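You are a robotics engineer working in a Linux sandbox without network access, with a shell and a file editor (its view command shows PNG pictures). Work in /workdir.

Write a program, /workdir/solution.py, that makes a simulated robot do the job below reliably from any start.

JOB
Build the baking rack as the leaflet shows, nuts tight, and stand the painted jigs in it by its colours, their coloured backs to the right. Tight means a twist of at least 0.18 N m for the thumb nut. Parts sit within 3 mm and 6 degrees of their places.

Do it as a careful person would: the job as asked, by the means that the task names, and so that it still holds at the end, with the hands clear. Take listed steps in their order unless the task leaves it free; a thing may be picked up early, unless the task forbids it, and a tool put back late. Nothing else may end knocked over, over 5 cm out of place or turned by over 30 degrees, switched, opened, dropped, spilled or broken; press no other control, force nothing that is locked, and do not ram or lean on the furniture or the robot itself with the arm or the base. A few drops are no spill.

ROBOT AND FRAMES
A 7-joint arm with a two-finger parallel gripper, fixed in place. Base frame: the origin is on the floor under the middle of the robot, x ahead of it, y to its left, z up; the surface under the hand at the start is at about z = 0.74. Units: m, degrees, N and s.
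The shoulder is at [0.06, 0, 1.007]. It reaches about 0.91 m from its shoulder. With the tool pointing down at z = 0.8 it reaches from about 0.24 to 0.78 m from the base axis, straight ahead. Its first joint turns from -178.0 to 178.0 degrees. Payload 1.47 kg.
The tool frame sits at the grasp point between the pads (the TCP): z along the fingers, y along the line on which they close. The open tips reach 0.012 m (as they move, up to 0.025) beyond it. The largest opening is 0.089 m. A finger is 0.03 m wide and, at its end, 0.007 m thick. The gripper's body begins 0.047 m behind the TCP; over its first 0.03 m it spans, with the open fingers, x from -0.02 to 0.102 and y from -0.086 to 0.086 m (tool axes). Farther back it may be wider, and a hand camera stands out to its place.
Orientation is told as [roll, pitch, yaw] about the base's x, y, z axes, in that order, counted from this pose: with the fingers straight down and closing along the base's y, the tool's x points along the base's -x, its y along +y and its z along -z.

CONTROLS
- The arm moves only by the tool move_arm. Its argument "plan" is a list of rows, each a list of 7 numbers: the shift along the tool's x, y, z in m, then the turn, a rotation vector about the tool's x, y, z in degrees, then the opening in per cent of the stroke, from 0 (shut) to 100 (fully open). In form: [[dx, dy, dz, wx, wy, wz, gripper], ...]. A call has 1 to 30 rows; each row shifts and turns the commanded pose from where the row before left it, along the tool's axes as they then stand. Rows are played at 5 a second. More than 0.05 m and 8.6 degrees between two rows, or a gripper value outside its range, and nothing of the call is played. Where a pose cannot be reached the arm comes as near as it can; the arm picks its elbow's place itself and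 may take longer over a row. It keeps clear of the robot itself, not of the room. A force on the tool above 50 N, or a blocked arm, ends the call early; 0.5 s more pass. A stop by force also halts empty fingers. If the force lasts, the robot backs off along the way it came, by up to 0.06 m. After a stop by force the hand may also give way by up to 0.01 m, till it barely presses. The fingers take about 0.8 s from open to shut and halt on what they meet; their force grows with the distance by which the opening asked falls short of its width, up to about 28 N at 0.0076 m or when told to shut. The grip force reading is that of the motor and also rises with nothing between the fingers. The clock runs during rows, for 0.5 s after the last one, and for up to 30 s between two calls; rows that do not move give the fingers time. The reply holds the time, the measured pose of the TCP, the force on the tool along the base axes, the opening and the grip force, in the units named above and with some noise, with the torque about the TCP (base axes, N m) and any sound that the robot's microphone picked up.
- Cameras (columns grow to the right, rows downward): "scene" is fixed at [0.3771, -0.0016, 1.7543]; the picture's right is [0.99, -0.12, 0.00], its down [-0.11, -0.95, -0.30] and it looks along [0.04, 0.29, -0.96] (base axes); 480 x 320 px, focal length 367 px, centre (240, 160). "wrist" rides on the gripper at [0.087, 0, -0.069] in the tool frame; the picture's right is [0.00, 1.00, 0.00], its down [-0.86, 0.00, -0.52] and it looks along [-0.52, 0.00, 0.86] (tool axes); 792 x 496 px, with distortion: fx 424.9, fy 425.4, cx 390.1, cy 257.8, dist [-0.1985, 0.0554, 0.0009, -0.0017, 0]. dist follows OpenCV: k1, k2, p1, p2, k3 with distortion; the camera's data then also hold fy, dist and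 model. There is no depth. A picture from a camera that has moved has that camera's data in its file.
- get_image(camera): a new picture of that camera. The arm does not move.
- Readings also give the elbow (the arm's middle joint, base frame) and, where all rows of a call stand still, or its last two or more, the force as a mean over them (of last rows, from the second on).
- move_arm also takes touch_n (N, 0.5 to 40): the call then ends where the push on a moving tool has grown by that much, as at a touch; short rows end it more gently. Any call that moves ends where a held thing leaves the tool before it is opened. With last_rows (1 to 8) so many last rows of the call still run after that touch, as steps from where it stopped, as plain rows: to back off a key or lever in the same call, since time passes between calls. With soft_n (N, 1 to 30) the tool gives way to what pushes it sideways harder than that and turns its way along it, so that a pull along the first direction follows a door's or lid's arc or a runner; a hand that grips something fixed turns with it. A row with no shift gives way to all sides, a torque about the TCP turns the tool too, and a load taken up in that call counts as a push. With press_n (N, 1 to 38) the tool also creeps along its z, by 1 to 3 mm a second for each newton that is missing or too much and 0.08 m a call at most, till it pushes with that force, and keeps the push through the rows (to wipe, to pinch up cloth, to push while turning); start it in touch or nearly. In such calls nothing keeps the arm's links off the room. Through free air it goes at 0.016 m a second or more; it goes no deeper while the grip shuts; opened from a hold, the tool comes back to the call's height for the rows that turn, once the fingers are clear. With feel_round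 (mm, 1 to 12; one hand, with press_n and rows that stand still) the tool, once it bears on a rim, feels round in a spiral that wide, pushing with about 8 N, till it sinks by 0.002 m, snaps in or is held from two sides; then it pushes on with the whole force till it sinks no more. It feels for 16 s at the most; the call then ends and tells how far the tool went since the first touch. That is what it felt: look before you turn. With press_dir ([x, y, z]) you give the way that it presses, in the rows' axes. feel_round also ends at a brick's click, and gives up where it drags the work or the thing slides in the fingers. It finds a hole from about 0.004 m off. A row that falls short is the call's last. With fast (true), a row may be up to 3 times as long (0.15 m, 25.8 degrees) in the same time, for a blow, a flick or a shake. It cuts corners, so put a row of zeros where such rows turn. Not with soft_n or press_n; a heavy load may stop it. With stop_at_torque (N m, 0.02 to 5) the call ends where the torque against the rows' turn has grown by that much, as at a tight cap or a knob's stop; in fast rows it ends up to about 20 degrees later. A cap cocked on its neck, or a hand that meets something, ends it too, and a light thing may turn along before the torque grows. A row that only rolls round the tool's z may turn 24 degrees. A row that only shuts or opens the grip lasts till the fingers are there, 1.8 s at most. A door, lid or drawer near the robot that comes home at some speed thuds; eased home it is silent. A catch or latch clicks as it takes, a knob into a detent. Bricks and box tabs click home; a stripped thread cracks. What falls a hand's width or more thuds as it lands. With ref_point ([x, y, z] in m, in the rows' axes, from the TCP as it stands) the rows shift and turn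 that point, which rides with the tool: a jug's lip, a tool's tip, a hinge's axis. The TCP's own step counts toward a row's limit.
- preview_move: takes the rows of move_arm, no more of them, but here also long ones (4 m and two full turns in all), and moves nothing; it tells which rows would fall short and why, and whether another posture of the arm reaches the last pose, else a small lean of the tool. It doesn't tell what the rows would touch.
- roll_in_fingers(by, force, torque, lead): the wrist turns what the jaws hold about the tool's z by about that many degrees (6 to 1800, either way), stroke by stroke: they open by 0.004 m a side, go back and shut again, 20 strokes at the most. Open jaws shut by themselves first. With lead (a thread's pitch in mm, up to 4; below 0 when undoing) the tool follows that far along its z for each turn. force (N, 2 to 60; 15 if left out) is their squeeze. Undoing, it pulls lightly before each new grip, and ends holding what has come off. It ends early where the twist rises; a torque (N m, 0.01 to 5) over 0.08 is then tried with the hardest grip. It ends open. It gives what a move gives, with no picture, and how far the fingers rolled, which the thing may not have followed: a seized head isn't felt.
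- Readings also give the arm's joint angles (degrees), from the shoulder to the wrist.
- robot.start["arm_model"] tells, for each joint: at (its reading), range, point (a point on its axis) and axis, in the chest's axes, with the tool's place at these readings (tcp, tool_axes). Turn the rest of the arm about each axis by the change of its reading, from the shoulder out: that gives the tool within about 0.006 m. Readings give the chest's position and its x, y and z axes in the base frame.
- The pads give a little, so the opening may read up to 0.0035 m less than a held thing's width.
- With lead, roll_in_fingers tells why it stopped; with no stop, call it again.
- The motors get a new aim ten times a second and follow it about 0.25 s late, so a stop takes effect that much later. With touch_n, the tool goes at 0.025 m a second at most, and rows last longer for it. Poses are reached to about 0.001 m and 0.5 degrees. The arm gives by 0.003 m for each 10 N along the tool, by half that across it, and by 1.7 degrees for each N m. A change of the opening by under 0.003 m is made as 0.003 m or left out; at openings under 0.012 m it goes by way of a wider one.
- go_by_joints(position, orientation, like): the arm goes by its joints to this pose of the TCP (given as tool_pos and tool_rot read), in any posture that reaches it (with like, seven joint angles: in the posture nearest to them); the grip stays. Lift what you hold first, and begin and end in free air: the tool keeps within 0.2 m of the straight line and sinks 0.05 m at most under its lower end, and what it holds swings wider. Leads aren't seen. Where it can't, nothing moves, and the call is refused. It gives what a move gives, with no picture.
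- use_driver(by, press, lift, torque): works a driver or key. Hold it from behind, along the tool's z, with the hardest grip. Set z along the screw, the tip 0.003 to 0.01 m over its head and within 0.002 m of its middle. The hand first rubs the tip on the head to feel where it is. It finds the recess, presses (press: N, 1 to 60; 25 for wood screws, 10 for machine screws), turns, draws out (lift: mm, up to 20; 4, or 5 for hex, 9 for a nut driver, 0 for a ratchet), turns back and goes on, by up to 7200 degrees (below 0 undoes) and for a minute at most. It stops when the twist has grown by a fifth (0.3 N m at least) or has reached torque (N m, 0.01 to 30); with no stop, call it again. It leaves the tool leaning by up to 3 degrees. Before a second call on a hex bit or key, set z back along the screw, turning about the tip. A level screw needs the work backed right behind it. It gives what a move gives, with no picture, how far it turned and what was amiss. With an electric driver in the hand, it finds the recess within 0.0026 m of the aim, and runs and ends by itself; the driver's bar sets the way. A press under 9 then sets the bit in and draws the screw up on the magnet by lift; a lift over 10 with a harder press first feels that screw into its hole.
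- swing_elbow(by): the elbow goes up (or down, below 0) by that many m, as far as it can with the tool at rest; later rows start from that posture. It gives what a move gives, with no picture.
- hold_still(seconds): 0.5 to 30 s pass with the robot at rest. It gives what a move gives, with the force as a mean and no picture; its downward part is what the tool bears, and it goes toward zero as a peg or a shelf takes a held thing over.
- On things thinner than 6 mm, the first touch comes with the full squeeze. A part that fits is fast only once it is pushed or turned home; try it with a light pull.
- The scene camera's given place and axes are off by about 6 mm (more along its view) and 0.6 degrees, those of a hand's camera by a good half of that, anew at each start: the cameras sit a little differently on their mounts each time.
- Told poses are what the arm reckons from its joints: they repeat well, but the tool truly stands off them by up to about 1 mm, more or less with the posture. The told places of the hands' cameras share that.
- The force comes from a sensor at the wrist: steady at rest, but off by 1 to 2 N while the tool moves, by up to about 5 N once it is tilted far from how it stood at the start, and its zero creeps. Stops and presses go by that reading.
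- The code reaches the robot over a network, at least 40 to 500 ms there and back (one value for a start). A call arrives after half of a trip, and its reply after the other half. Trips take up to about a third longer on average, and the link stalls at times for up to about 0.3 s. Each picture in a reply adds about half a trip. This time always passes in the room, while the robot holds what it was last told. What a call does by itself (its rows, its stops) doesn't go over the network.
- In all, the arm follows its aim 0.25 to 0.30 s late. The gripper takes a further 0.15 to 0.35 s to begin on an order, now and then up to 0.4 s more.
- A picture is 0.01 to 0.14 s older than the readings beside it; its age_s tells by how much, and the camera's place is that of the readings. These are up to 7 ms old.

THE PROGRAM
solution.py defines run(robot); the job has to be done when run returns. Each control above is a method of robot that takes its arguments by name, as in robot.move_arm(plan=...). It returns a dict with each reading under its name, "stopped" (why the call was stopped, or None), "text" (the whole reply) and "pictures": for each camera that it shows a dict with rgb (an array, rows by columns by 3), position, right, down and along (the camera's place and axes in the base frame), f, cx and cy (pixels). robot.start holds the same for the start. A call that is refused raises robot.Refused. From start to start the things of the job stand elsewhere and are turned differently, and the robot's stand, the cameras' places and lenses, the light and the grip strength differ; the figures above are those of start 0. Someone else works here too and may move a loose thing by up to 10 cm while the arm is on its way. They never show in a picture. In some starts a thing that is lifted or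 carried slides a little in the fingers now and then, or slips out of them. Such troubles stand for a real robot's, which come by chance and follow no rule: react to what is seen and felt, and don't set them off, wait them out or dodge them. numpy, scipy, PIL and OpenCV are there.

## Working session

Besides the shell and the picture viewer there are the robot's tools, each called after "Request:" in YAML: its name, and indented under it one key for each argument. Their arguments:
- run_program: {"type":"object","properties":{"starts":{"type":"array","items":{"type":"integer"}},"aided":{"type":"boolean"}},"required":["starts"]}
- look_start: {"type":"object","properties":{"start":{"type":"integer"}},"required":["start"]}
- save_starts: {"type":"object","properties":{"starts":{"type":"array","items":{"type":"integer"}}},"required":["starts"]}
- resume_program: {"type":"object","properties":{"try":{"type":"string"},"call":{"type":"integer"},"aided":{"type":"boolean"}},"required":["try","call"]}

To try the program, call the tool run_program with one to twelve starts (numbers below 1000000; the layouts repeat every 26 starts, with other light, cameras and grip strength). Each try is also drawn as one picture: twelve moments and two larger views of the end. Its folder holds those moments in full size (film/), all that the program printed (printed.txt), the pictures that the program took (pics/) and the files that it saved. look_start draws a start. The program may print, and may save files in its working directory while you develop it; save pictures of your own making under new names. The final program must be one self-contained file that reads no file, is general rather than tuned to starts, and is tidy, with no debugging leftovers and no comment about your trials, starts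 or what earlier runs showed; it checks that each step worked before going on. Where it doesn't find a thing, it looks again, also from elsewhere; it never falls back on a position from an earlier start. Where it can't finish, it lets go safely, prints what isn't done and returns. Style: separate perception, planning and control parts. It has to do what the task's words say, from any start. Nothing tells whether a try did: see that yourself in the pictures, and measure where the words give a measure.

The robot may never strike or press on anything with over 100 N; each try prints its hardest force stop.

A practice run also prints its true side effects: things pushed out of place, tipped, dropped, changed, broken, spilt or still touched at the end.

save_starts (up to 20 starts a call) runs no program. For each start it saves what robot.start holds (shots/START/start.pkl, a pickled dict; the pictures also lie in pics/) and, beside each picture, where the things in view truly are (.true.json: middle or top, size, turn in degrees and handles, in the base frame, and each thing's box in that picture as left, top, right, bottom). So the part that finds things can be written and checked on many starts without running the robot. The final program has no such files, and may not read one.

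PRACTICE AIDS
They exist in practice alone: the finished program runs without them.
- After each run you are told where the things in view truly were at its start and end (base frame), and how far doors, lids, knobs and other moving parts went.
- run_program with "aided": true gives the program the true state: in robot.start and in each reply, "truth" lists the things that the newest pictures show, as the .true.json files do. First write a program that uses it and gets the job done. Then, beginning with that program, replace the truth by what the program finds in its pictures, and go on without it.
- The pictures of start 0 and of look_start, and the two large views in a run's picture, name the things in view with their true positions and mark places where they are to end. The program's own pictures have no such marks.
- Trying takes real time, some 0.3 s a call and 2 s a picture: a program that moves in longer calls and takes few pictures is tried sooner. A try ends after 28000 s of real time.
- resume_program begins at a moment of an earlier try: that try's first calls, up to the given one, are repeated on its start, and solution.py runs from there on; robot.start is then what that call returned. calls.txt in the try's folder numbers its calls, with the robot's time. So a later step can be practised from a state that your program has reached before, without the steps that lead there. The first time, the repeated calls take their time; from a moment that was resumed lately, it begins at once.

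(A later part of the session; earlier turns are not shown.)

```bash
cd /workdir && cat src/57_moves* src/60_arm*
```

```text
# ======================================================================================
# Planning: the job and its next move
# ======================================================================================

@dataclass(eq=False)
class Place:
    """Where a part belongs, in the frame of the stand."""
    name: str
    shape: Shape
    pose: np.ndarray
    depth: float
    colour: str = ""
    part: Thing = None        # the part that has been built in here

    def takes(self, thing):
        return thing.shape is self.shape and thing.colour == self.colour and not thing.built_in


ROWS = {"rear": (36, LONG_SPACER, ("blue", "bronze", "pink", "bronze", "blue")),
        "front": (-36, SHORT_SPACER, ("bronze", "green", "pink", "green", "bronze"))}
STUD_STUB = 20                # how far a stud stands out of its spacer, in millimetres
SLOT_DEPTH = 0.0245
THREAD_START = 0.006          # a nut stands this much above its place before it is turned


def leaflet_steps():
    """The places of the parts, step by step as the leaflet shows them."""
    def at(x, y, z):
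        return pose(p=np.array([x, y, z]) * MM)

    spacers, bars, nuts, jig_rows = [], [], [], []
    for row, (y, spacer, colours) in ROWS.items():
        seat = PLATE_HEIGHT + spacer.length
        top = seat + EAR_THICKNESS
        for side, x in (("left", -STUD_X), ("right", STUD_X)):
            spacers.append(Place(f"{row} {side} spacer", spacer, at(x, y, seat - spacer.length / 2),
                                 (spacer.length + STUD_STUB) * MM))
            nuts.append(Place(f"{row} {side} nut", NUT, at(x, y, top + NUT_HEIGHT / 2),
                              (STUD_STUB - EAR_THICKNESS) * MM))
        bars.append(Place(f"{row} bar", BAR, at(0, y, top - BAR_HEIGHT), STUD_STUB * MM))
        jig_rows.append([Place(f"{row} jig {k + 1} ({colour})", JIG, at(x, y, top) @ JIG_IN_SLOT,
                               SLOT_DEPTH, colour) for k, (x, colour) in enumerate(zip(BAR_SLOTS, colours))])
    return [spacers, bars, nuts, *jig_rows]


def turned_about(place, step=15):
    return [place @ pose(rot(Z, angle)) for angle in range(0, 360, step)]


def into_slot(mouth, cost, base, final=False):
    return Goal(mouth @ JIG_ENTERING, cost, base, SLOT_DEPTH, final, inverse(JIG_ENTERING) @ JIG_IN_SLOT)


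def final_goals(place, stand):
    """The poses in which a part can be left at its place. A spacer slides the last way by itself."""
    if place.shape is JIG:
        return [into_slot(place.pose @ inverse(JIG_IN_SLOT), 0, stand, final=True)]
    if place.shape in (BAR, NUT):
        return [Goal(offset, 0, stand, place.depth, final=True)
                for offset in turned_about(place.pose, 180 if place.shape is BAR else 15)]
    seats = turned_about(place.pose) + turned_about(place.pose @ pose(rot(X, 180)))
    return [Goal(shifted(seat, fall * Z), 70 * fall, stand, place.depth - fall, True, pose(p=-fall * seat[2, :3]))
            for fall in (0, 0.01, 0.02) for seat in seats]


def slot_goals(scene, steps, part):
    """The free slots in which a jig can wait to be gripped anew: in the holder or, the wrong way
    round, in the finished rack."""
    mouths = [(mouth, 1.5, base) for base, mouth in scene.slots() if base.shape is HOLDER]
    places = list(itertools.chain(*steps))
    if all(place.part for place in places if place.shape is not JIG):
        mouths += [(place.pose @ inverse(JIG_IN_SLOT) @ pose(rot(Z, 180)), 2.5, scene.stand)
                   for place in places if place.shape is JIG]
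    others = np.vstack([thing.skin for thing in scene.others(part) if thing.shape in SMALL_PARTS] + [Z[None]])
    goals = []
    for mouth, cost, base in mouths:
        x, y, z = apply(inverse(base.pose @ mouth), others).T / MM
        if not ((np.abs(x + 5) < 20) & (np.abs(y) < 12) & (z > -20) & (z < 80)).any():
            goals.append(into_slot(mouth, cost, base))
    return goals


def resting_poses(part):
    """How a part can be set down on the table: its turn, and the cost of going on from there."""
    tilt = angle_between(part.pose[:3, 2], Z)
    if part.shape in BARS:
        return [(np.eye(3), 1.5)]
    if part.shape is JIG:
        as_it_lies = [(part.pose[:3, :3], 7.0)] if abs(tilt - 90) < 30 else []
        aslant = [(rot(axis, angle), 10) for axis in (X, Y) for angle in (60, -60)]    # on its hook, to tip over
        return as_it_lies + [(turn, 7.2) for turn in resting_turns(JIG)] + aslant
    if part.shape is NUT:
        costs = {round(tilt): 7 + max(0, tilt - 90) / 22, 0: 1.5, 46: 3.5, 90: 5.5, 105: 6.5}
    else:
        costs = {round(tilt): 7, 0: 1.5, 180: 1.5, 90: 4.5}
    return [(rot(X, side * angle), cost) for angle, cost in costs.items() for side in (1, -1)[:2 if angle % 180 else 1]]


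def gap_to_stand(place, points):
    """How far the points lie outside the outline of the stand at this place."""
    return (np.abs(apply(inverse(place), points)[:, :2]) - STAND.boxes[0][1][:2]).max(axis=1)


def table_goals(scene, planner):
    """Free places on the table, within easy reach, where a part can wait to be gripped anew."""
    shape, shoulder = planner.part.shape, planner.reach.kinematics.shoulder
    steps = np.arange(-0.4, 0.4, 0.01)
    spots = np.dstack([*np.meshgrid(steps, steps), np.zeros((len(steps),) * 2)]).reshape(-1, 3)
    spots = spots + (*scene.stand.pose[:2, 3], scene.table)
    taken = ((planner.terrain.coarse[planner.terrain.cells(spots)] > scene.table + MM) | ~scene.on_table(spots)
             | ~scene.in_work_area(spots) | (gap_to_stand(scene.stand.pose, spots) < 0.03)
             | (np.linalg.norm(spots - scene.stand.centre, axis=1) > 0.31))
    room = cv2.distanceTransform(np.uint8(~taken).reshape(len(steps), -1), cv2.DIST_L2, 5).ravel() * 0.01
    brinks = np.maximum(0, 0.08 - scene.table_map.at(spots))
    scores = (np.minimum(room, 0.09) - 0.7 * brinks
              - 0.2 * np.abs(np.linalg.norm((spots - shoulder)[:, :2], axis=1) - 0.46))
    scores[(room < 0.025) | (np.linalg.norm(spots - planner.part.centre, axis=1) < 0.03)] = -1
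    goals = []
    for rank in range(120 if shape in BARS else 3):
        spot, brink = spots[scores.argmax()], brinks[scores.argmax()]
        if scores.max() <= -1:
            break
        scores[np.linalg.norm(spots - spot, axis=1) < (0.018 if shape in BARS else 0.07)] = -1
        for turn, cost in resting_poses(planner.part):
            skin = shape.skin @ turn.T
            middle = turn @ (JIG_HEAD / 2 if shape is JIG else np.zeros(3))
            rest = pose(turn, (*-middle[:2], -skin[:, 2].min()))
            for yaw in range(0, 360, 15 if cost < 2 else 30):
                goal = flat_pose(*spot, yaw) @ rest
                awkward = abs(goal[:3, 2] @ unit((spot - shoulder) * (1, 1, 0)))
                if (planner.terrain.gaps(goal[None], shape.skin[::7], planner.terrain.coarse)[0] > -MM
                        and scene.on_table(apply(goal, 0.7 * shape.skin[::70])).all()):
                    shut_in = shape is JIG and gap_to_stand(scene.stand.pose, apply(goal, JIG.wire)).min() < 0.033
                    goals.append(Goal(goal, cost + 0.2 * min(rank, 5) + awkward + 30 * brink + 2 * shut_in))
    return goals


def dearer(goals, extra):
    return [replace(goal, cost=goal.cost + extra) for goal in goals]


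def misfit(part, place, stand):
    """How far a part is from sitting at a place, as a share of what is allowed."""
    seat = stand.pose @ place.pose
    relative = inverse(seat) @ part.pose
    if part.shape is JIG:
        return max(distance(part.centre, apply(seat, JIG_HEAD)) / (3.5 * MM), angle_between(relative[:3, 2], Z) / 7,
                   angle_between(relative[:3, 0], X) / 30)
    if part.shape is BAR:
        ends = apply(relative, np.outer((-1, 1), STUD_X * MM * X))
        return max(np.linalg.norm(np.abs(ends) - STUD_X * MM * X, axis=1).max() / (2.2 * MM),
                   angle_between(relative[:3, 2], Z) / 8)
    axis = relative[:3, 2] * (1 if part.shape is NUT else np.sign(relative[2, 2]))
    return max(np.linalg.norm(relative[:3, 3]) / (2.6 * MM), angle_between(axis, Z) / 12)


def seated(part, place, stand):
    """The pose of a part that sits exactly at the place, the way round that it now is."""
    turns = [np.eye(3)] if part.shape is JIG else [np.eye(3), rot(Z, 180)]
    return min((stand.pose @ place.pose @ pose(turn) for turn in turns), key=lambda seat: turn_between(seat, part.pose))


class Strategy:
    """Chooses the next move that brings a part nearer to its place."""

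    GOOD_ENOUGH, TOO_DEAR = 2.5, 20
    DRAG_COST = 6.5
    LONGEST_PULL = 0.042      # of the stand, from where it first stood

    def __init__(self, kinematics, scene, steps):
        self.kinematics, self.scene, self.steps = kinematics, scene, steps
        self.stand_at_first = scene.stand.pose

    def planner(self, part):
        return Planner(self.kinematics, part, self.scene.others(part), self.scene.table)

    def loose(self):
        return [thing for thing in self.scene.things if thing.shape in PART_COUNTS and not thing.built_in]

    def next_move(self, places):
        """The next move toward filling the open places of one step; None if there is none."""
        if places[0].shape is BAR:                # the near bar goes first: it is the stand's handle
            places = [min(places, key=lambda place: distance(self.spot(place), self.kinematics.shoulder))]
        return (self.clear_the_stand() or self.pull_the_stand() or self.finish_nut(places) or self.advance(places)
                or self.stand_bar_up() or self.clear_the_way(places))

    def stand_bar_up(self):
        """A roll of a bar that has fallen on its side, or else a move to where there is room for that."""
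        for bar in self.scene.all(FALLEN_BAR):
            planner = self.planner(bar)
            roll = planner.roll(bar.pose)
            if roll and roll.cost < 6:
                return roll
            goals = [replace(goal, cost=other.cost) for goal in table_goals(self.scene, planner)
                     if (other := planner.roll(goal.pose))]
            return planner.transfer(goals, True, roll.cost - 1 if roll else self.TOO_DEAR) or roll
        return None

    def spot(self, place):
        return apply(self.scene.stand.pose, place.pose[:3, 3])

    def parts_for(self, places):
        return [part for part in self.loose() if any(place.takes(part) for place in places)]

    def on_stud(self, nut, place):
        x, y, z = apply(inverse(self.scene.stand.pose @ place.pose), nut.centre)
        return nut.shape is place.shape is NUT and is_upright(nut) and np.hypot(x, y) < 3 * MM and z < THREAD_START + 2 * MM

    def finish_nut(self, places):
        """A nut that is on its stud is run down or, if it will not take the thread, taken off again."""
        for nut, place in itertools.product(self.loose(), places):
            if self.on_stud(nut, place):
                nut.pose = pose(p=(*self.spot(place)[:2], nut.pose[2, 3]))
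                planner = self.planner(nut)
                if nut.idle_runs > 1 and distance(nut.centre, self.spot(place)) > THREAD_START - 2 * MM:
                    return planner.transfer(table_goals(self.scene, planner), True)
                if pick := planner.square_pick(1.5) or planner.square_pick(6):
                    return Tightening(nut, *pick, final_goals(place, self.scene.stand)[0])
        return None

    def advance(self, places):
        """The best move of a part for one of the places: into it, or else to where it is easier to take."""
        stand, best = self.scene.stand, None
        parts = [part for part in self.parts_for(places)
                 if not any(self.on_stud(part, place) for place in itertools.chain(*self.steps))]
        parts.sort(key=lambda part: (len(part.failed_picks) + part.doubts // 2 + (part.quality < GOOD_FIT - 0.1),
                                     -part.handled * is_upright(part), not is_upright(part),
                                     distance(part.centre, stand.centre)))
        for part in parts:
            planner = self.planner(part)
            goals = [goal for place in places if place.takes(part) for goal in final_goals(place, stand)]
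            best = planner.transfer(goals, part.shape in (NUT, BAR), best.cost if best else self.TOO_DEAR) or best
            if (not best or best.cost > self.GOOD_ENOUGH) and not planner.easy_to_take():
                best = self.aside(planner, best.cost if best else self.TOO_DEAR) or best
            if best and best.cost <= self.GOOD_ENOUGH + 3 * (part.shape is JIG):
                break
        return best

    def aside(self, planner, limit):
        """The best move that leaves the part in a slot or on the table, easier to take than now."""
        part, best = planner.part, None
        again = 2.0 * part.handled                # moves that led nowhere make further ones dearer

        def bound():
            return best.cost if best else limit

        def rising(place):
            return place[2, 2] if part.shape is NUT else abs(place[2, 2])

        if part.shape is JIG:
            goals = slot_goals(self.scene, self.steps, part)
            best = planner.transfer(dearer(goals, again * is_upright(part)), limit=limit)
        if part.shape is not JIG or not is_upright(part):
            goals = [replace(goal, cost=goal.cost + again * (rising(goal.pose) < rising(part.pose) + 0.2))
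                     for goal in table_goals(self.scene, planner)]
            best = planner.transfer(goals, limit=bound()) or best
            if part.shape in SMALL_PARTS and bound() > self.DRAG_COST + again + 1:
                drag = planner.drag(self.scene.on_table)
                if drag and drag.cost + self.DRAG_COST + again < bound():
                    best = replace(drag, cost=drag.cost + self.DRAG_COST + again)
        return best

    def first_aside(self, parts):
        return next(filter(None, (self.aside(self.planner(part), self.TOO_DEAR) for part in parts)), None)

    def clear_the_stand(self):
        """A move of a loose part that lies on the stand, or so near that the rack would shut it in."""
        stand, places = self.scene.stand, list(itertools.chain(*self.steps))
        room = 0.03 if not any(place.part for place in places) else 0
        return self.first_aside(
            part for part in self.loose() if part.shape is not BAR and part.handled < 4
            and not (part.shape is JIG and is_upright(part)) and not any(self.on_stud(part, place) for place in places)
            and gap_to_stand(stand.pose, part.skin).min() < room * (part.shape is JIG)
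            and all(misfit(part, place, stand) > 2 for place in places if place.takes(part)))

    def clear_the_way(self, places):
        """A move of a loose thing that lies next to one of the places, or next to a part for them."""
        parts = self.parts_for(places)
        spots = [part.centre for part in parts] + [self.spot(place) for place in places]
        gaps = {thing: min(distance(thing.centre, spot) for spot in spots) + 0.015 * thing.handled
                for thing in self.loose() if thing not in parts}
        return self.first_aside(thing for thing in sorted(gaps, key=gaps.get) if gaps[thing] < 0.1)

    def overreach(self, place):
        studs = apply(place, [(x * MM, row[0] * MM, 0) for x in (-STUD_X, STUD_X) for row in ROWS.values()])
        return np.linalg.norm((studs - self.kinematics.shoulder)[:, :2], axis=1).max() - EASY_REACH

    def pull_the_stand(self):
        """If its studs are hard to reach, a slide of the stand toward the robot, held by a bar."""
        stand, scene = self.scene.stand, self.scene
        bars = [bar for bar in scene.all(BAR) if bar.built_in]
        if not bars or stand.handled >= 3 or self.overreach(stand.pose) < 6 * MM:
            return None
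        obstacles = [(thing.skin[thing.skin[:, 2] < scene.table + 0.01], 30 if thing.shape in SMALL_PARTS else 300)
                     for thing in scene.others(stand) if not thing.built_in]
        obstacles = [(near, weight) for points, weight in obstacles
                     if len(near := thinned(points[gap_to_stand(stand.pose, points) < 0.08], 3 * MM))]

        def cost(end):
            pushed = sum(weight * max(0, 3 * MM - gap_to_stand(end, points).min()) for points, weight in obstacles)
            return (pushed + 300 * max(0, self.overreach(end)) + 10 * distance(end[:3, 3], stand.centre)
                    + 0.04 * turn_between(end, stand.pose))

        steps = np.arange(-0.042, 0.043, 0.006)
        ends = [self.stand_at_first @ flat_pose(x, y, 0, turn) for x in steps for y in steps
                for turn in range(-15, 16, 3) if np.hypot(x, y) <= self.LONGEST_PULL]
        end = min((end for end in ends if self.overreach(end) < self.overreach(stand.pose) - 4 * MM),
                  key=cost, default=None)
        planner = self.planner(min(bars, key=lambda bar: distance(bar.centre, self.kinematics.shoulder)))
        pick = end is not None and (planner.square_pick(1.5) or planner.square_pick(6))
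        return Slide(planner.part, *pick, end @ inverse(stand.pose) @ pick[1].tool, 0) if pick else None
# ======================================================================================
# Control: the arm
# ======================================================================================

class Trouble(Exception):
    """Something did not go as it was planned."""


class NoWay(Trouble):
    """The arm cannot go where it was to go."""


class Stale(Exception):
    """A picture shows that the things near a spot are not where the plan took them to be."""

    def __init__(self, spot):
        super().__init__()
        self.spot = spot


class Arm:
    """Moves the tool to poses in the base frame and keeps the newest readings."""

    def __init__(self, robot):
        self.robot = robot
        self.kinematics = Kinematics(robot.start)
        self.opening = FULL_OPENING               # as it was last asked for
        self.note(robot.start)
        self.aim = self.tool                      # the commanded pose, from which rows go on

    def note(self, reading):
        self.reading = reading
        self.tool = told_tool_pose(reading)
        self.posture = np.array(reading["joint angles"])
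        self.width = reading["width"]
        self.force = np.array(reading["contact_force"])
        self.stopped = reading.get("stopped")

    def call(self, control, **arguments):
        try:
            self.note(getattr(self.robot, control)(**arguments))
        except self.robot.Refused as refusal:
            raise NoWay(f"the robot refused a move ({refusal})") from refusal
        self.aim = self.tool

    def play(self, rows, **options):
        grip = float(np.clip(100 * self.opening / FULL_OPENING, 0, 100))
        for first in range(0, len(rows), 30):
            self.call("move_arm", plan=[[*map(float, row), grip] for row in rows[first:first + 30]],
                      **options)
            if self.stopped:
                break

    def move(self, *targets, step=0.025, **options):
        """Goes straight from target to target, `step` at most in a row."""
        rows, here = [], self.aim
        for target in targets:
            count = int(max(distance(here[:3, 3], target[:3, 3]) / step, turn_between(here, target) / 6)) + 1
            start = here
            for k in range(count):
                there = blend(start, target, (k + 1) / count)
                change = inverse(here) @ there
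                rows.append([*change[:3, 3], *np.degrees(rotvec(change[:3, :3]))])
                here = there
        self.play(rows, **options)
        if not self.stopped and not {"press_n", "soft_n"} & set(options):
            self.aim = here

    def rest(self, count=2, **options):
        self.move(*[self.aim] * count, **options)

    def set_opening(self, opening):
        self.opening = opening
        self.rest(1)

    def swing(self, posture, tool):
        angles = Rotation.from_matrix(tool[:3, :3] @ TOOL_DOWN).as_euler("xyz", degrees=True)
        self.call("go_by_joints", position=tool[:3, 3].tolist(), orientation=angles.tolist(),
                  like=posture.tolist())
        if not self.stopped:
            self.aim = tool
```

```bash
cd /workdir && cat src/55_grasps*
```

```text
# ======================================================================================
# Planning: grasps, transfers and drags
# ======================================================================================

# Where the part's point may lie on the pads: across them and back from their tips, in millimetres.
PAD_POINTS = np.array([(0, 12), (0, 8), (0, 6.2), (0, 5), (0, 4)] + [
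    (side * across, back) for across, back in ((6, 8), (9, 5.5), (10.5, 4.3), (11.6, 3.3), (8, 3.5))
    for side in (1, -1)])

# How much more than a part's width the fingers open, the room around them in millimetres, the cost.
FINGER_ROOM = ((4.5 * MM, 0, 2.2), (9 * MM, 0, 0.7), (9 * MM, 3, 0.0))


@dataclass
class Grasp:
    hold: np.ndarray          # the tool's pose in the frame of the part
    width: float              # of the part between the pads
    cost: float = 0.0
    square: bool = False      # along the part's axis, which passes through the TCP
    family: tuple = ()        # grasps of one family differ only by a symmetry of the part
    carried: np.ndarray = None    # the hold once the part has settled between the shut fingers

    def __post_init__(self):
        if self.carried is None:
            self.carried = self.hold


def is_upright(thing):
    return thing.pose[2, 2] > 0.9


def settled(thing, hold):
    """The hold after the fingers have shut. A lying jig spins so that its back goes down; a round
    part is reckoned to be turned so that the fingers close along its x."""
    if thing.shape is JIG:
        return on_facet(hold, 1 if thing.pose[2, 1] > 0 else -1) if by_the_edges(hold) else hold
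    return hold if thing.shape in BARS else pose(rot(Z, -heading(hold[:3, 1]))) @ hold


def pinches(thing):
    """The ways to pinch a part: its point between the pads, the line on which they close, the
    direction of the fingers at no lean, its width there, and a name."""
    shape, up = thing.shape, thing.pose[2, :3]
    if shape in BARS:
        height, width = (19, BAR_WIDTH) if shape is BAR else (12, BAR_HEIGHT)
        return [(np.array([x, 0, height]) * MM, side * Y, -Z, width * MM, (x, side))
                for x in (0, 15, -15, 30, -30, 45, -45) for side in (1, -1)]
    if shape is JIG:
        ways = []
        for name, point, across, ahead, width in (
                ("flanks", JIG_HEAD, Y, -JIG_IN_SLOT[2, :3], JIG_THICKNESS * MM),
                ("edges", JIG_EDGES[:3, 3], JIG_EDGES[:3, 0], -JIG_EDGES[:3, 2], 21.5 * MM)):
            if abs(across @ up) < 0.6 and not is_upright(thing):
                across = unit(across - (across @ up) * up)
            along = axes_from(across, ahead)[:, 0]
            ways += [(point, side * across, along, width, (name, side)) for side in (1, -1)]
        return ways
    first = heading(up) + 90 if abs(up[2]) < 0.9999 else 0
    if shape is NUT:
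        points, width = [(2.7 if up[2] > -0.9 else 1.0, -1)], NUT_WIDTH
    else:
        heights = (8.5, 6, 0) if shape is SHORT_SPACER else (17, 8, 0)
        points, width = [(end * height, -end) for height in heights for end in (1, -1)], SPACER_WIDTH
    return [(height * MM * Z, direction(first + turn), way * Z, width * MM, (height, way))
            for height, way in points for turn in range(0, 360, 15)]


def tilt_cost(drop):
    """The cost of a hand whose fingers point down by this share of their length."""
    tilt = np.degrees(np.arccos(np.clip(drop, -1, 1)))
    return np.where(tilt < 93, 0.6 * (tilt / 45) ** 2, np.inf)


def all_grasps(thing, terrain):
    """The grasps of a part at which the fingertips have room."""
    grasps = []
    across, back = PAD_POINTS.T
    pad_costs = 0.25 * np.maximum(0, 8 - np.minimum(back, 15 - abs(across))) + 0.03 * abs(across) - 0.02 * back
    leans = (0,) if thing.shape in BARS else range(-165, 181, 15) if thing.shape is NUT else range(-105, 106, 15)
    for point, closing, ahead, width, name in pinches(thing):
        slope = np.degrees(abs(np.arcsin(np.clip(thing.pose[2, :3] @ closing, -1, 1))))
        if slope > 40:
            continue
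        spots = np.column_stack([across * MM, 0 * across, fingertip(width) - back * MM])
        cost = slope / 15 + (abs(point[0]) / 0.02 if thing.shape in BARS else 0)
        cost += 3 * (name[0] == "edges" and is_upright(thing))    # it may spin either way in the fingers
        for lean in leans:
            along = rot(closing, lean) @ ahead
            drop = -thing.pose[2, :3] @ along
            if drop < 0.1:
                continue
            holds = np.tile(pose(np.column_stack([np.cross(closing, along), closing, along])), (len(spots), 1, 1))
            holds[:, :3, 3] = point - spots @ holds[0, :3, :3].T
            gaps = terrain.gaps(thing.pose @ holds, hand_between(width, width).corners, terrain.fine)
            costs = pad_costs + cost + tilt_cost(drop)
            spin = settled(thing, holds[0]) @ inverse(holds[0])
            grasps += [Grasp(holds[k], width, costs[k], lean == 0 and across[k] == 0, (name, lean, k),
                             spin @ holds[k]) for k in np.flatnonzero(gaps > 0)]
    return grasps


def way_out(tool):
    """The direction nearest to straight up in which the open fingers slide off a part."""
    return unit(Z - tool[:3, 1] * tool[2, 1])


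@dataclass
class Goal:
    """A pose for a part. It begins to go onto its studs or into its slot `depth` above that pose."""
    offset: np.ndarray        # the pose, in the frame of the base if there is one
    cost: float = 0.0
    base: Thing = None        # what it goes onto or into, other than the table
    depth: float = 0.0
    final: bool = False
    settling: np.ndarray = field(default_factory=pose)    # how the part moves on once it is let go

    @property
    def pose(self):
        return self.base.pose @ self.offset if self.base else self.offset


@dataclass
class Transfer:
    part: Thing
    grasp: Grasp
    pick: Station
    goal: Goal
    place: Station
    cost: float
    choices: list             # the goals from which the goal was chosen


@dataclass
class Slide:
    """The hand slides a thing over the table: in a grasp, or else under the shut fingers."""
    part: Thing
    grasp: Grasp
    pick: Station
    end: np.ndarray           # the tool's pose at the end
    cost: float


@dataclass
class Roll:
    """The hand takes a fallen bar by an ear and rolls it over its lower edge, past the tipping point.
    Then it opens, and its lower finger lets the ear down until the bar stands."""
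    part: Thing
    grasp: Grasp
    pick: Station
    rolling: list             # the tool's poses with the fingers shut
    easing: list              # and then with them open
    cost: float

    ANGLE, OPENING = 66, 0.025


@dataclass
class Tightening:
    """The hand grips a nut that is already on its stud, and runs it down."""
    part: Thing
    grasp: Grasp
    pick: Station
    goal: Goal
    cost: float = 0.0


class SlideMap:
    """The ways along which a part can be dragged. It turns only where something swings its tail round."""

    CELL, HALF, TURNS = 0.005, 38, np.arange(-105, 106, 15)

    def __init__(self, part, terrain, on_table, workable):
        self.centre, ground = part.centre, terrain.height_at(part.centre)
        steps = np.arange(-self.HALF, self.HALF + 1) * self.CELL
        self.shifts = np.dstack([*np.meshgrid(steps, steps), np.zeros((len(steps),) * 2)])
        skin = part.skin[np.argsort(part.skin[:, 2])]
        skin = skin[np.unique(np.round(skin[:, :2] / (3 * MM)), axis=0, return_index=True)[1]]
        spots = self.centre + self.shifts
        self.hits = hits = np.array([
            (terrain.height_at(spots[:, :, None] + (skin - self.centre) @ rot(Z, turn).T)
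             > np.maximum(skin[:, 2], ground) + MM).sum(axis=2) for turn in self.TURNS])
        nodes = np.arange(hits.size).reshape(hits.shape)
        self.start = nodes[len(self.TURNS) // 2, self.HALF, self.HALF]
        step_up = terrain.height_at(spots) - ground
        passable = ((hits <= hits.flat[self.start] + 1) & (step_up < 3 * MM) & (step_up > -0.015)
                    & (on_table(spots) | (np.linalg.norm(self.shifts, axis=2) < 0.02) & ~on_table(self.centre)))
        free = passable.any(axis=0)
        free[free] = workable(self.shifts[free])
        free[self.HALF, self.HALF] = True
        passable &= free
        froms, links = nodes[1:-1, 1:-1, 1:-1].ravel(), []
        for down, right, swing in itertools.product((-1, 0, 1), repeat=3):
            ahead = froms + down * len(steps) + right
            tos = ahead + swing * len(steps) ** 2
            usable = passable.flat[tos] & ((swing == 0) | (hits.flat[ahead] > hits.flat[tos] + 1)
                                           & (hits.flat[ahead] > hits.flat[froms]) & (part.shape is JIG))
            efforts = np.hypot(down, right) * self.CELL * (15 + 3 * hits.flat[tos]) + 0.4 * abs(swing) + 1e-6
            links.append((efforts[usable], froms[usable], tos[usable]))
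        efforts, froms, tos = map(np.concatenate, zip(*links))
        self.efforts, self.before = dijkstra(csr_matrix((efforts, (froms, tos)), (hits.size,) * 2),
                                             indices=self.start, return_predecessors=True)

    def ends(self, count):
        """Some of the nodes at which the part lies free, the nearest first."""
        _, rows, columns = np.indices(self.hits.shape)
        efforts = np.where((self.hits == 0) & (rows % 2 == 0) & (columns % 2 == 0),
                           self.efforts.reshape(self.hits.shape), np.inf).ravel()
        nodes = np.argsort(efforts)[:count]
        return nodes[np.isfinite(efforts[nodes])]

    def shift(self, node):
        return self.shifts[np.unravel_index(node, self.hits.shape)[1:]]

    def motion(self, node):
        turn = self.TURNS[node // self.hits[0].size]
        return pose(rot(Z, turn), self.centre + self.shift(node)) @ pose(p=-self.centre)

    def first_leg(self, node):
        """The longest straight shift that keeps close to the way to this node."""
        way = [node]
        while way[-1] != self.start:
            way.append(self.before[way[-1]])
        way = self.shift(np.array(way))
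        return next(end for k, end in enumerate(way)
                    if np.linalg.norm(np.cross(way[k:], unit(end)), axis=1).max() < 6 * MM)


class Planner:
    """Plans how to move one part among the other things."""

    def __init__(self, kinematics, part, others, table):
        self.part = part
        self.reach = Reach(kinematics, others, table)
        self.terrain = self.reach.terrain

    def grasps(self):
        grasps = all_grasps(self.part, self.terrain)
        for grasp in grasps:
            grasp.cost += self.tried(self.part.pose @ grasp.hold)
        return grasps

    def tried(self, tool):
        """The cost of coming at the part once more in a way that has failed."""
        return sum(1.5 * (np.abs(tool - failed)[:3, :3].max() < 0.2) for failed in self.part.failed_picks)

    def room(self, tools, width):
        """For each pose of the tool: the cost of its want of room, and how far the fingers open."""
        costs, openings = np.full(len(tools), np.inf), np.zeros(len(tools))
        left = np.arange(len(tools))
        for play, margin, cost in FINGER_ROOM:
            left = left[self.terrain.clears(tools[left], hand_between(width, width + play, margin))]
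            costs[left], openings[left] = cost, width + play
        return costs, openings

    def loaded_hand(self, grasp):
        return hand_between(grasp.width, grasp.width).holding(apply(inverse(grasp.carried), self.part.shape.skin))

    def station(self, tool, grasp, limit=np.inf):
        """The station at which the fingers take or leave the part, if it costs less than `limit`."""
        (cost,), (opening,) = self.room(tool[None], grasp.width)
        if cost >= limit or not self.reach.kinematics.postures_near(tool):
            return None
        station = self.reach.station(tool, self.loaded_hand(grasp))
        if station:
            station.cost, station.opening = station.cost + cost, opening
        return station if station and station.cost < limit else None

    def square_pick(self, limit):
        """A grasp along the part's axis that costs less than `limit`, and its station; else None."""
        for grasp in sorted(self.grasps, key=lambda grasp: grasp.cost):
            if grasp.square and (station := self.station(self.part.pose @ grasp.hold, grasp, limit - grasp.cost)):
                return grasp, station
        return None

    def easy_to_take(self):
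        """Whether the part stands upright with room for a plain grasp from above."""
        rising = self.part.pose[2, 2]
        return (rising if self.part.shape in (NUT, JIG) else abs(rising)) > 0.98 and self.square_pick(1.5)

    def placing(self, grasp, goals, limit=np.inf):
        """The best of the goals for the part in this grasp, and its station; None if none will do."""
        tools = np.array([goal.pose for goal in goals]).reshape(-1, 4, 4) @ grasp.carried
        costs = [goal.cost for goal in goals] + tilt_cost(-tools[:, 2, 2]) + 3 * np.abs(tools[:, 2, 1])
        usable = np.flatnonzero(costs < limit)
        usable = usable[self.terrain.gaps(tools[usable], hand_between(grasp.width, grasp.width).corners,
                                          self.terrain.fine) > 0]
        best, count = None, 0
        for k in usable[np.argsort(costs[usable], kind="stable")]:
            if costs[k] >= limit - 0.1 or count >= 12:
                break
            station = self.station(tools[k], grasp, limit - costs[k])
            if station:
                station.cost += costs[k]
                best, limit = (goals[k], station), station.cost
            count += best is not None
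        return best

    def transfer(self, goals, square=False, limit=12.0):
        """The cheapest transfer to one of the goals; None if none costs less than `limit`."""
        grasps = [grasp for grasp in self.grasps if grasp.square or not square]
        if not grasps or not goals:
            return None
        kinds = np.unique(np.round([[*goal.pose[2, :3], goal.cost] for goal in goals], 2), axis=0)
        drops = -np.array([grasp.carried[:3, 2] for grasp in grasps]) @ kinds[:, :3].T
        rest = (tilt_cost(drops) + kinds[:, 3]).min(axis=1)
        best, placings, count = None, {}, 0
        for k in np.argsort(rest + [grasp.cost for grasp in grasps], kind="stable"):
            grasp = grasps[k]
            if grasp.cost + rest[k] >= limit - 0.15 or count >= 40:
                break
            if grasp.family in placings:
                rest[k] = placings[grasp.family][1].cost if placings[grasp.family] else np.inf
            if grasp.cost + rest[k] >= limit:
                continue
            pick = self.station(self.part.pose @ grasp.hold, grasp, limit - grasp.cost - rest[k])
            if not pick:
                continue
            if grasp.family not in placings:
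                placings[grasp.family] = self.placing(grasp, goals, limit - grasp.cost)
            count += best is not None
            if placings[grasp.family]:
                goal, place = placings[grasp.family]
                if grasp.cost + pick.cost + place.cost < limit:
                    limit = grasp.cost + pick.cost + place.cost
                    best = Transfer(self.part, grasp, pick, goal, place, limit, goals)
        return best

    def roll(self, place):
        """The best roll of a fallen bar that lies at this place; None if there is no room for one."""
        def turned(angle, y, z):
            return pose(rot(X, angle), np.array([0, y, z]) * MM) @ pose(p=-np.array([0, y, z]) * MM)

        width, ear = EAR_THICKNESS * MM, BAR_HEIGHT / 2 - EAR_THICKNESS
        landing = place @ pose(p=-(BAR_HEIGHT + BAR_WIDTH) / 2 * MM * Y)
        if place[2, 2] < 0.995 or self.terrain.gaps(landing[None], BAR.skin[::7], self.terrain.coarse)[0] < -2 * MM:
            return None
        rolled = [place @ turned(angle, -BAR_HEIGHT / 2, 0) for angle in np.linspace(0, Roll.ANGLE, 8)]
        eased = [place @ turned(Roll.ANGLE + share * (90 - Roll.ANGLE), -BAR_HEIGHT / 2, 0)
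                 @ turned(-45 * share, ear, BAR_WIDTH) @ pose(p=(Roll.OPENING - width) / 2 * Y)
                 for share in np.linspace(0, 1, 6)]
        eased.append(shifted(eased[-1], -3 * MM * Z))
        narrow, wide = hand_between(width, width + 9 * MM), hand_between(Roll.OPENING, Roll.OPENING)
        rolls = []
        for end, side in itertools.product((1, -1), repeat=2):
            hold = pose(axes_from(-Z, side * X), np.array([end * 111, 9, 34]) * MM)
            rolling, easing = np.array(rolled) @ hold, np.array(eased) @ hold
            easing = np.vstack([easing, easing[-1:] @ pose(p=-0.02 * Z)])
            if (self.terrain.clears(rolling, narrow, -8 * MM).all() and self.terrain.clears(rolling[:6], narrow).all()
                    and self.terrain.clears(easing[2:], wide).all()):
                pick = self.reach.station(rolling[0], narrow)
                if pick and all(self.reach.follows(pick, tool, wide) for tool in (rolling[-1], easing[-1])):
                    pick.opening = width + 9 * MM
                    effort = min([option[0] for option in self.reach.kinematics.postures_near(rolling[-1])] + [9])
                    rolls.append(Roll(self.part, Grasp(hold, width), pick, list(rolling), list(easing),
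                                      pick.cost + self.tried(rolling[0]) + effort))
        return min(rolls, key=lambda roll: roll.cost, default=None)

    def presses(self):
        """The poses in which the shut fingers bear on the top of the part, their costs and, where
        they bear with an edge, its direction."""
        skin = self.part.skin
        near = skin[np.linalg.norm((skin - self.part.centre)[:, :2], axis=1) < 8 * MM]
        top = near[near[:, 2] > near[:, 2].max() - 0.4 * MM].mean(axis=0)
        bearings = [(np.eye(3), (x, y), 0.08 * abs(x) + 0.15 * abs(y), 0 * X)
                    for x in (0, 6, -6, 10, -10) for y in (0, 3, -3)]
        for lean in (15, -15, 30, -30, 45, -45):
            side = np.sign(lean)
            bearings += [(rot(Y, lean), (-15 * side, 0), 0.5 + abs(lean) / 60, Y),
                         (rot(X, lean), (0, 7.6 * side), 0.7 + abs(lean) / 60, X)]
        tools, costs, edges = [], [], []
        for (lean, spot, cost, edge), yaw in itertools.product(bearings, range(0, 360, 15)):
            axes = rot(Z, yaw) @ TOOL_DOWN @ lean
            tools.append(pose(axes, top - axes @ (spot[0] * MM, spot[1] * MM, fingertip(0))))
            costs.append(cost + self.tried(tools[-1]))
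            edges.append(axes @ edge)
        return np.array(tools), np.array(costs), np.array(edges)

    def backed(self, tools, direction):
        """The presses, set back so that the part, which lags in a drag, stays under the fingers."""
        back = 5 + 3.5 * direction @ self.part.pose[:3, 2] if self.part.shape is JIG else 3
        return pose(p=-back * MM * direction) @ tools

    def can_press(self, tools):
        usable = self.reach.overstretch(tools) < 0.02
        usable[usable] = self.terrain.clears(tools[usable], hand_between(0, 0))
        return usable

    def workable(self, tools, shifts):
        """For each shift of the part, whether one of the presses has room there."""
        left = np.arange(len(shifts))
        for tool in tools:
            moved = np.tile(tool, (len(left), 1, 1))
            moved[:, :3, 3] += shifts[left]
            left = left[~self.can_press(moved)]
        return ~np.isin(np.arange(len(shifts)), left)

    def awkwardness(self, motions):
        """How hard the part is to pinch after each of the motions."""
        bare = all_grasps(self.part, Terrain([], self.terrain.height_at(self.part.centre), np.zeros(3)))
        if not bare:
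            bare = [Grasp(inverse(self.part.pose) @ pose(TOOL_DOWN, self.part.centre + 0.03 * Z), 0.03)]
        samples = {grasp.family[:2]: grasp for grasp in sorted(bare, key=lambda grasp: -grasp.cost)}
        costs = []
        for grasp in sorted(samples.values(), key=lambda grasp: grasp.cost)[:14]:
            tools = motions @ self.part.pose @ grasp.hold
            costs.append(np.minimum(self.room(tools, grasp.width)[0], 6) + 100 * self.reach.overstretch(tools))
        return np.min(costs, axis=0) + 2 * np.minimum(costs, 2).mean(axis=0)

    def drag(self, on_table):
        """The next straight drag on the best way to where the part is easier to pinch, or None."""
        presses, press_costs, edges = self.presses()
        usable = self.can_press(presses)
        if not usable.any():
            return None
        samples = np.vstack([presses[usable][::usable.sum() // 12 + 1], presses[::7]])
        slides = SlideMap(self.part, self.terrain, on_table, functools.partial(self.workable, samples))
        ends = slides.ends(1500)
        here, *there = self.awkwardness(np.array([np.eye(4), *map(slides.motion, ends)]))
        costs = np.where(np.array(there) < here - 0.5, there + slides.efforts[ends], np.inf)
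        best, legs = None, []
        for k in np.argsort(costs)[:400]:
            limit = best.cost if best else np.inf
            leg = slides.first_leg(ends[k]) if costs[k] < limit else 0 * Z
            if leg.any() and all(distance(leg, other) > 0.012 for other in legs):
                legs.append(leg)
                totals = costs[k] + press_costs + 1.2 * np.abs(edges @ unit(leg))
                best = self.drag_along(leg, np.vstack([self.backed(presses, unit(leg)), presses]),
                                       np.concatenate([totals, totals + 2]), limit) or best
        return best

    def drag_along(self, leg, tools, costs, limit):
        """The best drag along the leg, or part of it, with one of the presses."""
        hand, best = hand_between(0, 0), None
        usable = costs < limit
        usable[usable] = self.can_press(tools[usable])
        if not usable.any():
            return None
        tools, costs = tools[usable], costs[usable]
        left, shares = np.arange(len(tools)), np.zeros(len(tools))
        for share in np.linspace(0, 1, int(np.linalg.norm(leg) / 0.006) + 2)[1:]:
            left = left[self.terrain.clears(pose(p=share * leg) @ tools[left], hand)]
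            shares[left] = share
        costs += 4 * (1 - shares) + ~self.terrain.clears(tools, hand_between(0, 0, 3))
        costs[(shares < 1) & (shares * np.linalg.norm(leg) < 0.02)] = np.inf
        for press in np.argsort(costs)[:40]:
            if costs[press] >= limit:
                break
            station, end = self.reach.station(tools[press], hand), shifted(tools[press], shares[press] * leg)
            if station and costs[press] + station.cost < limit and self.reach.follows(station, end, hand):
                limit = costs[press] + station.cost
                best = Slide(self.part, None, station, end, limit)
        return best
```

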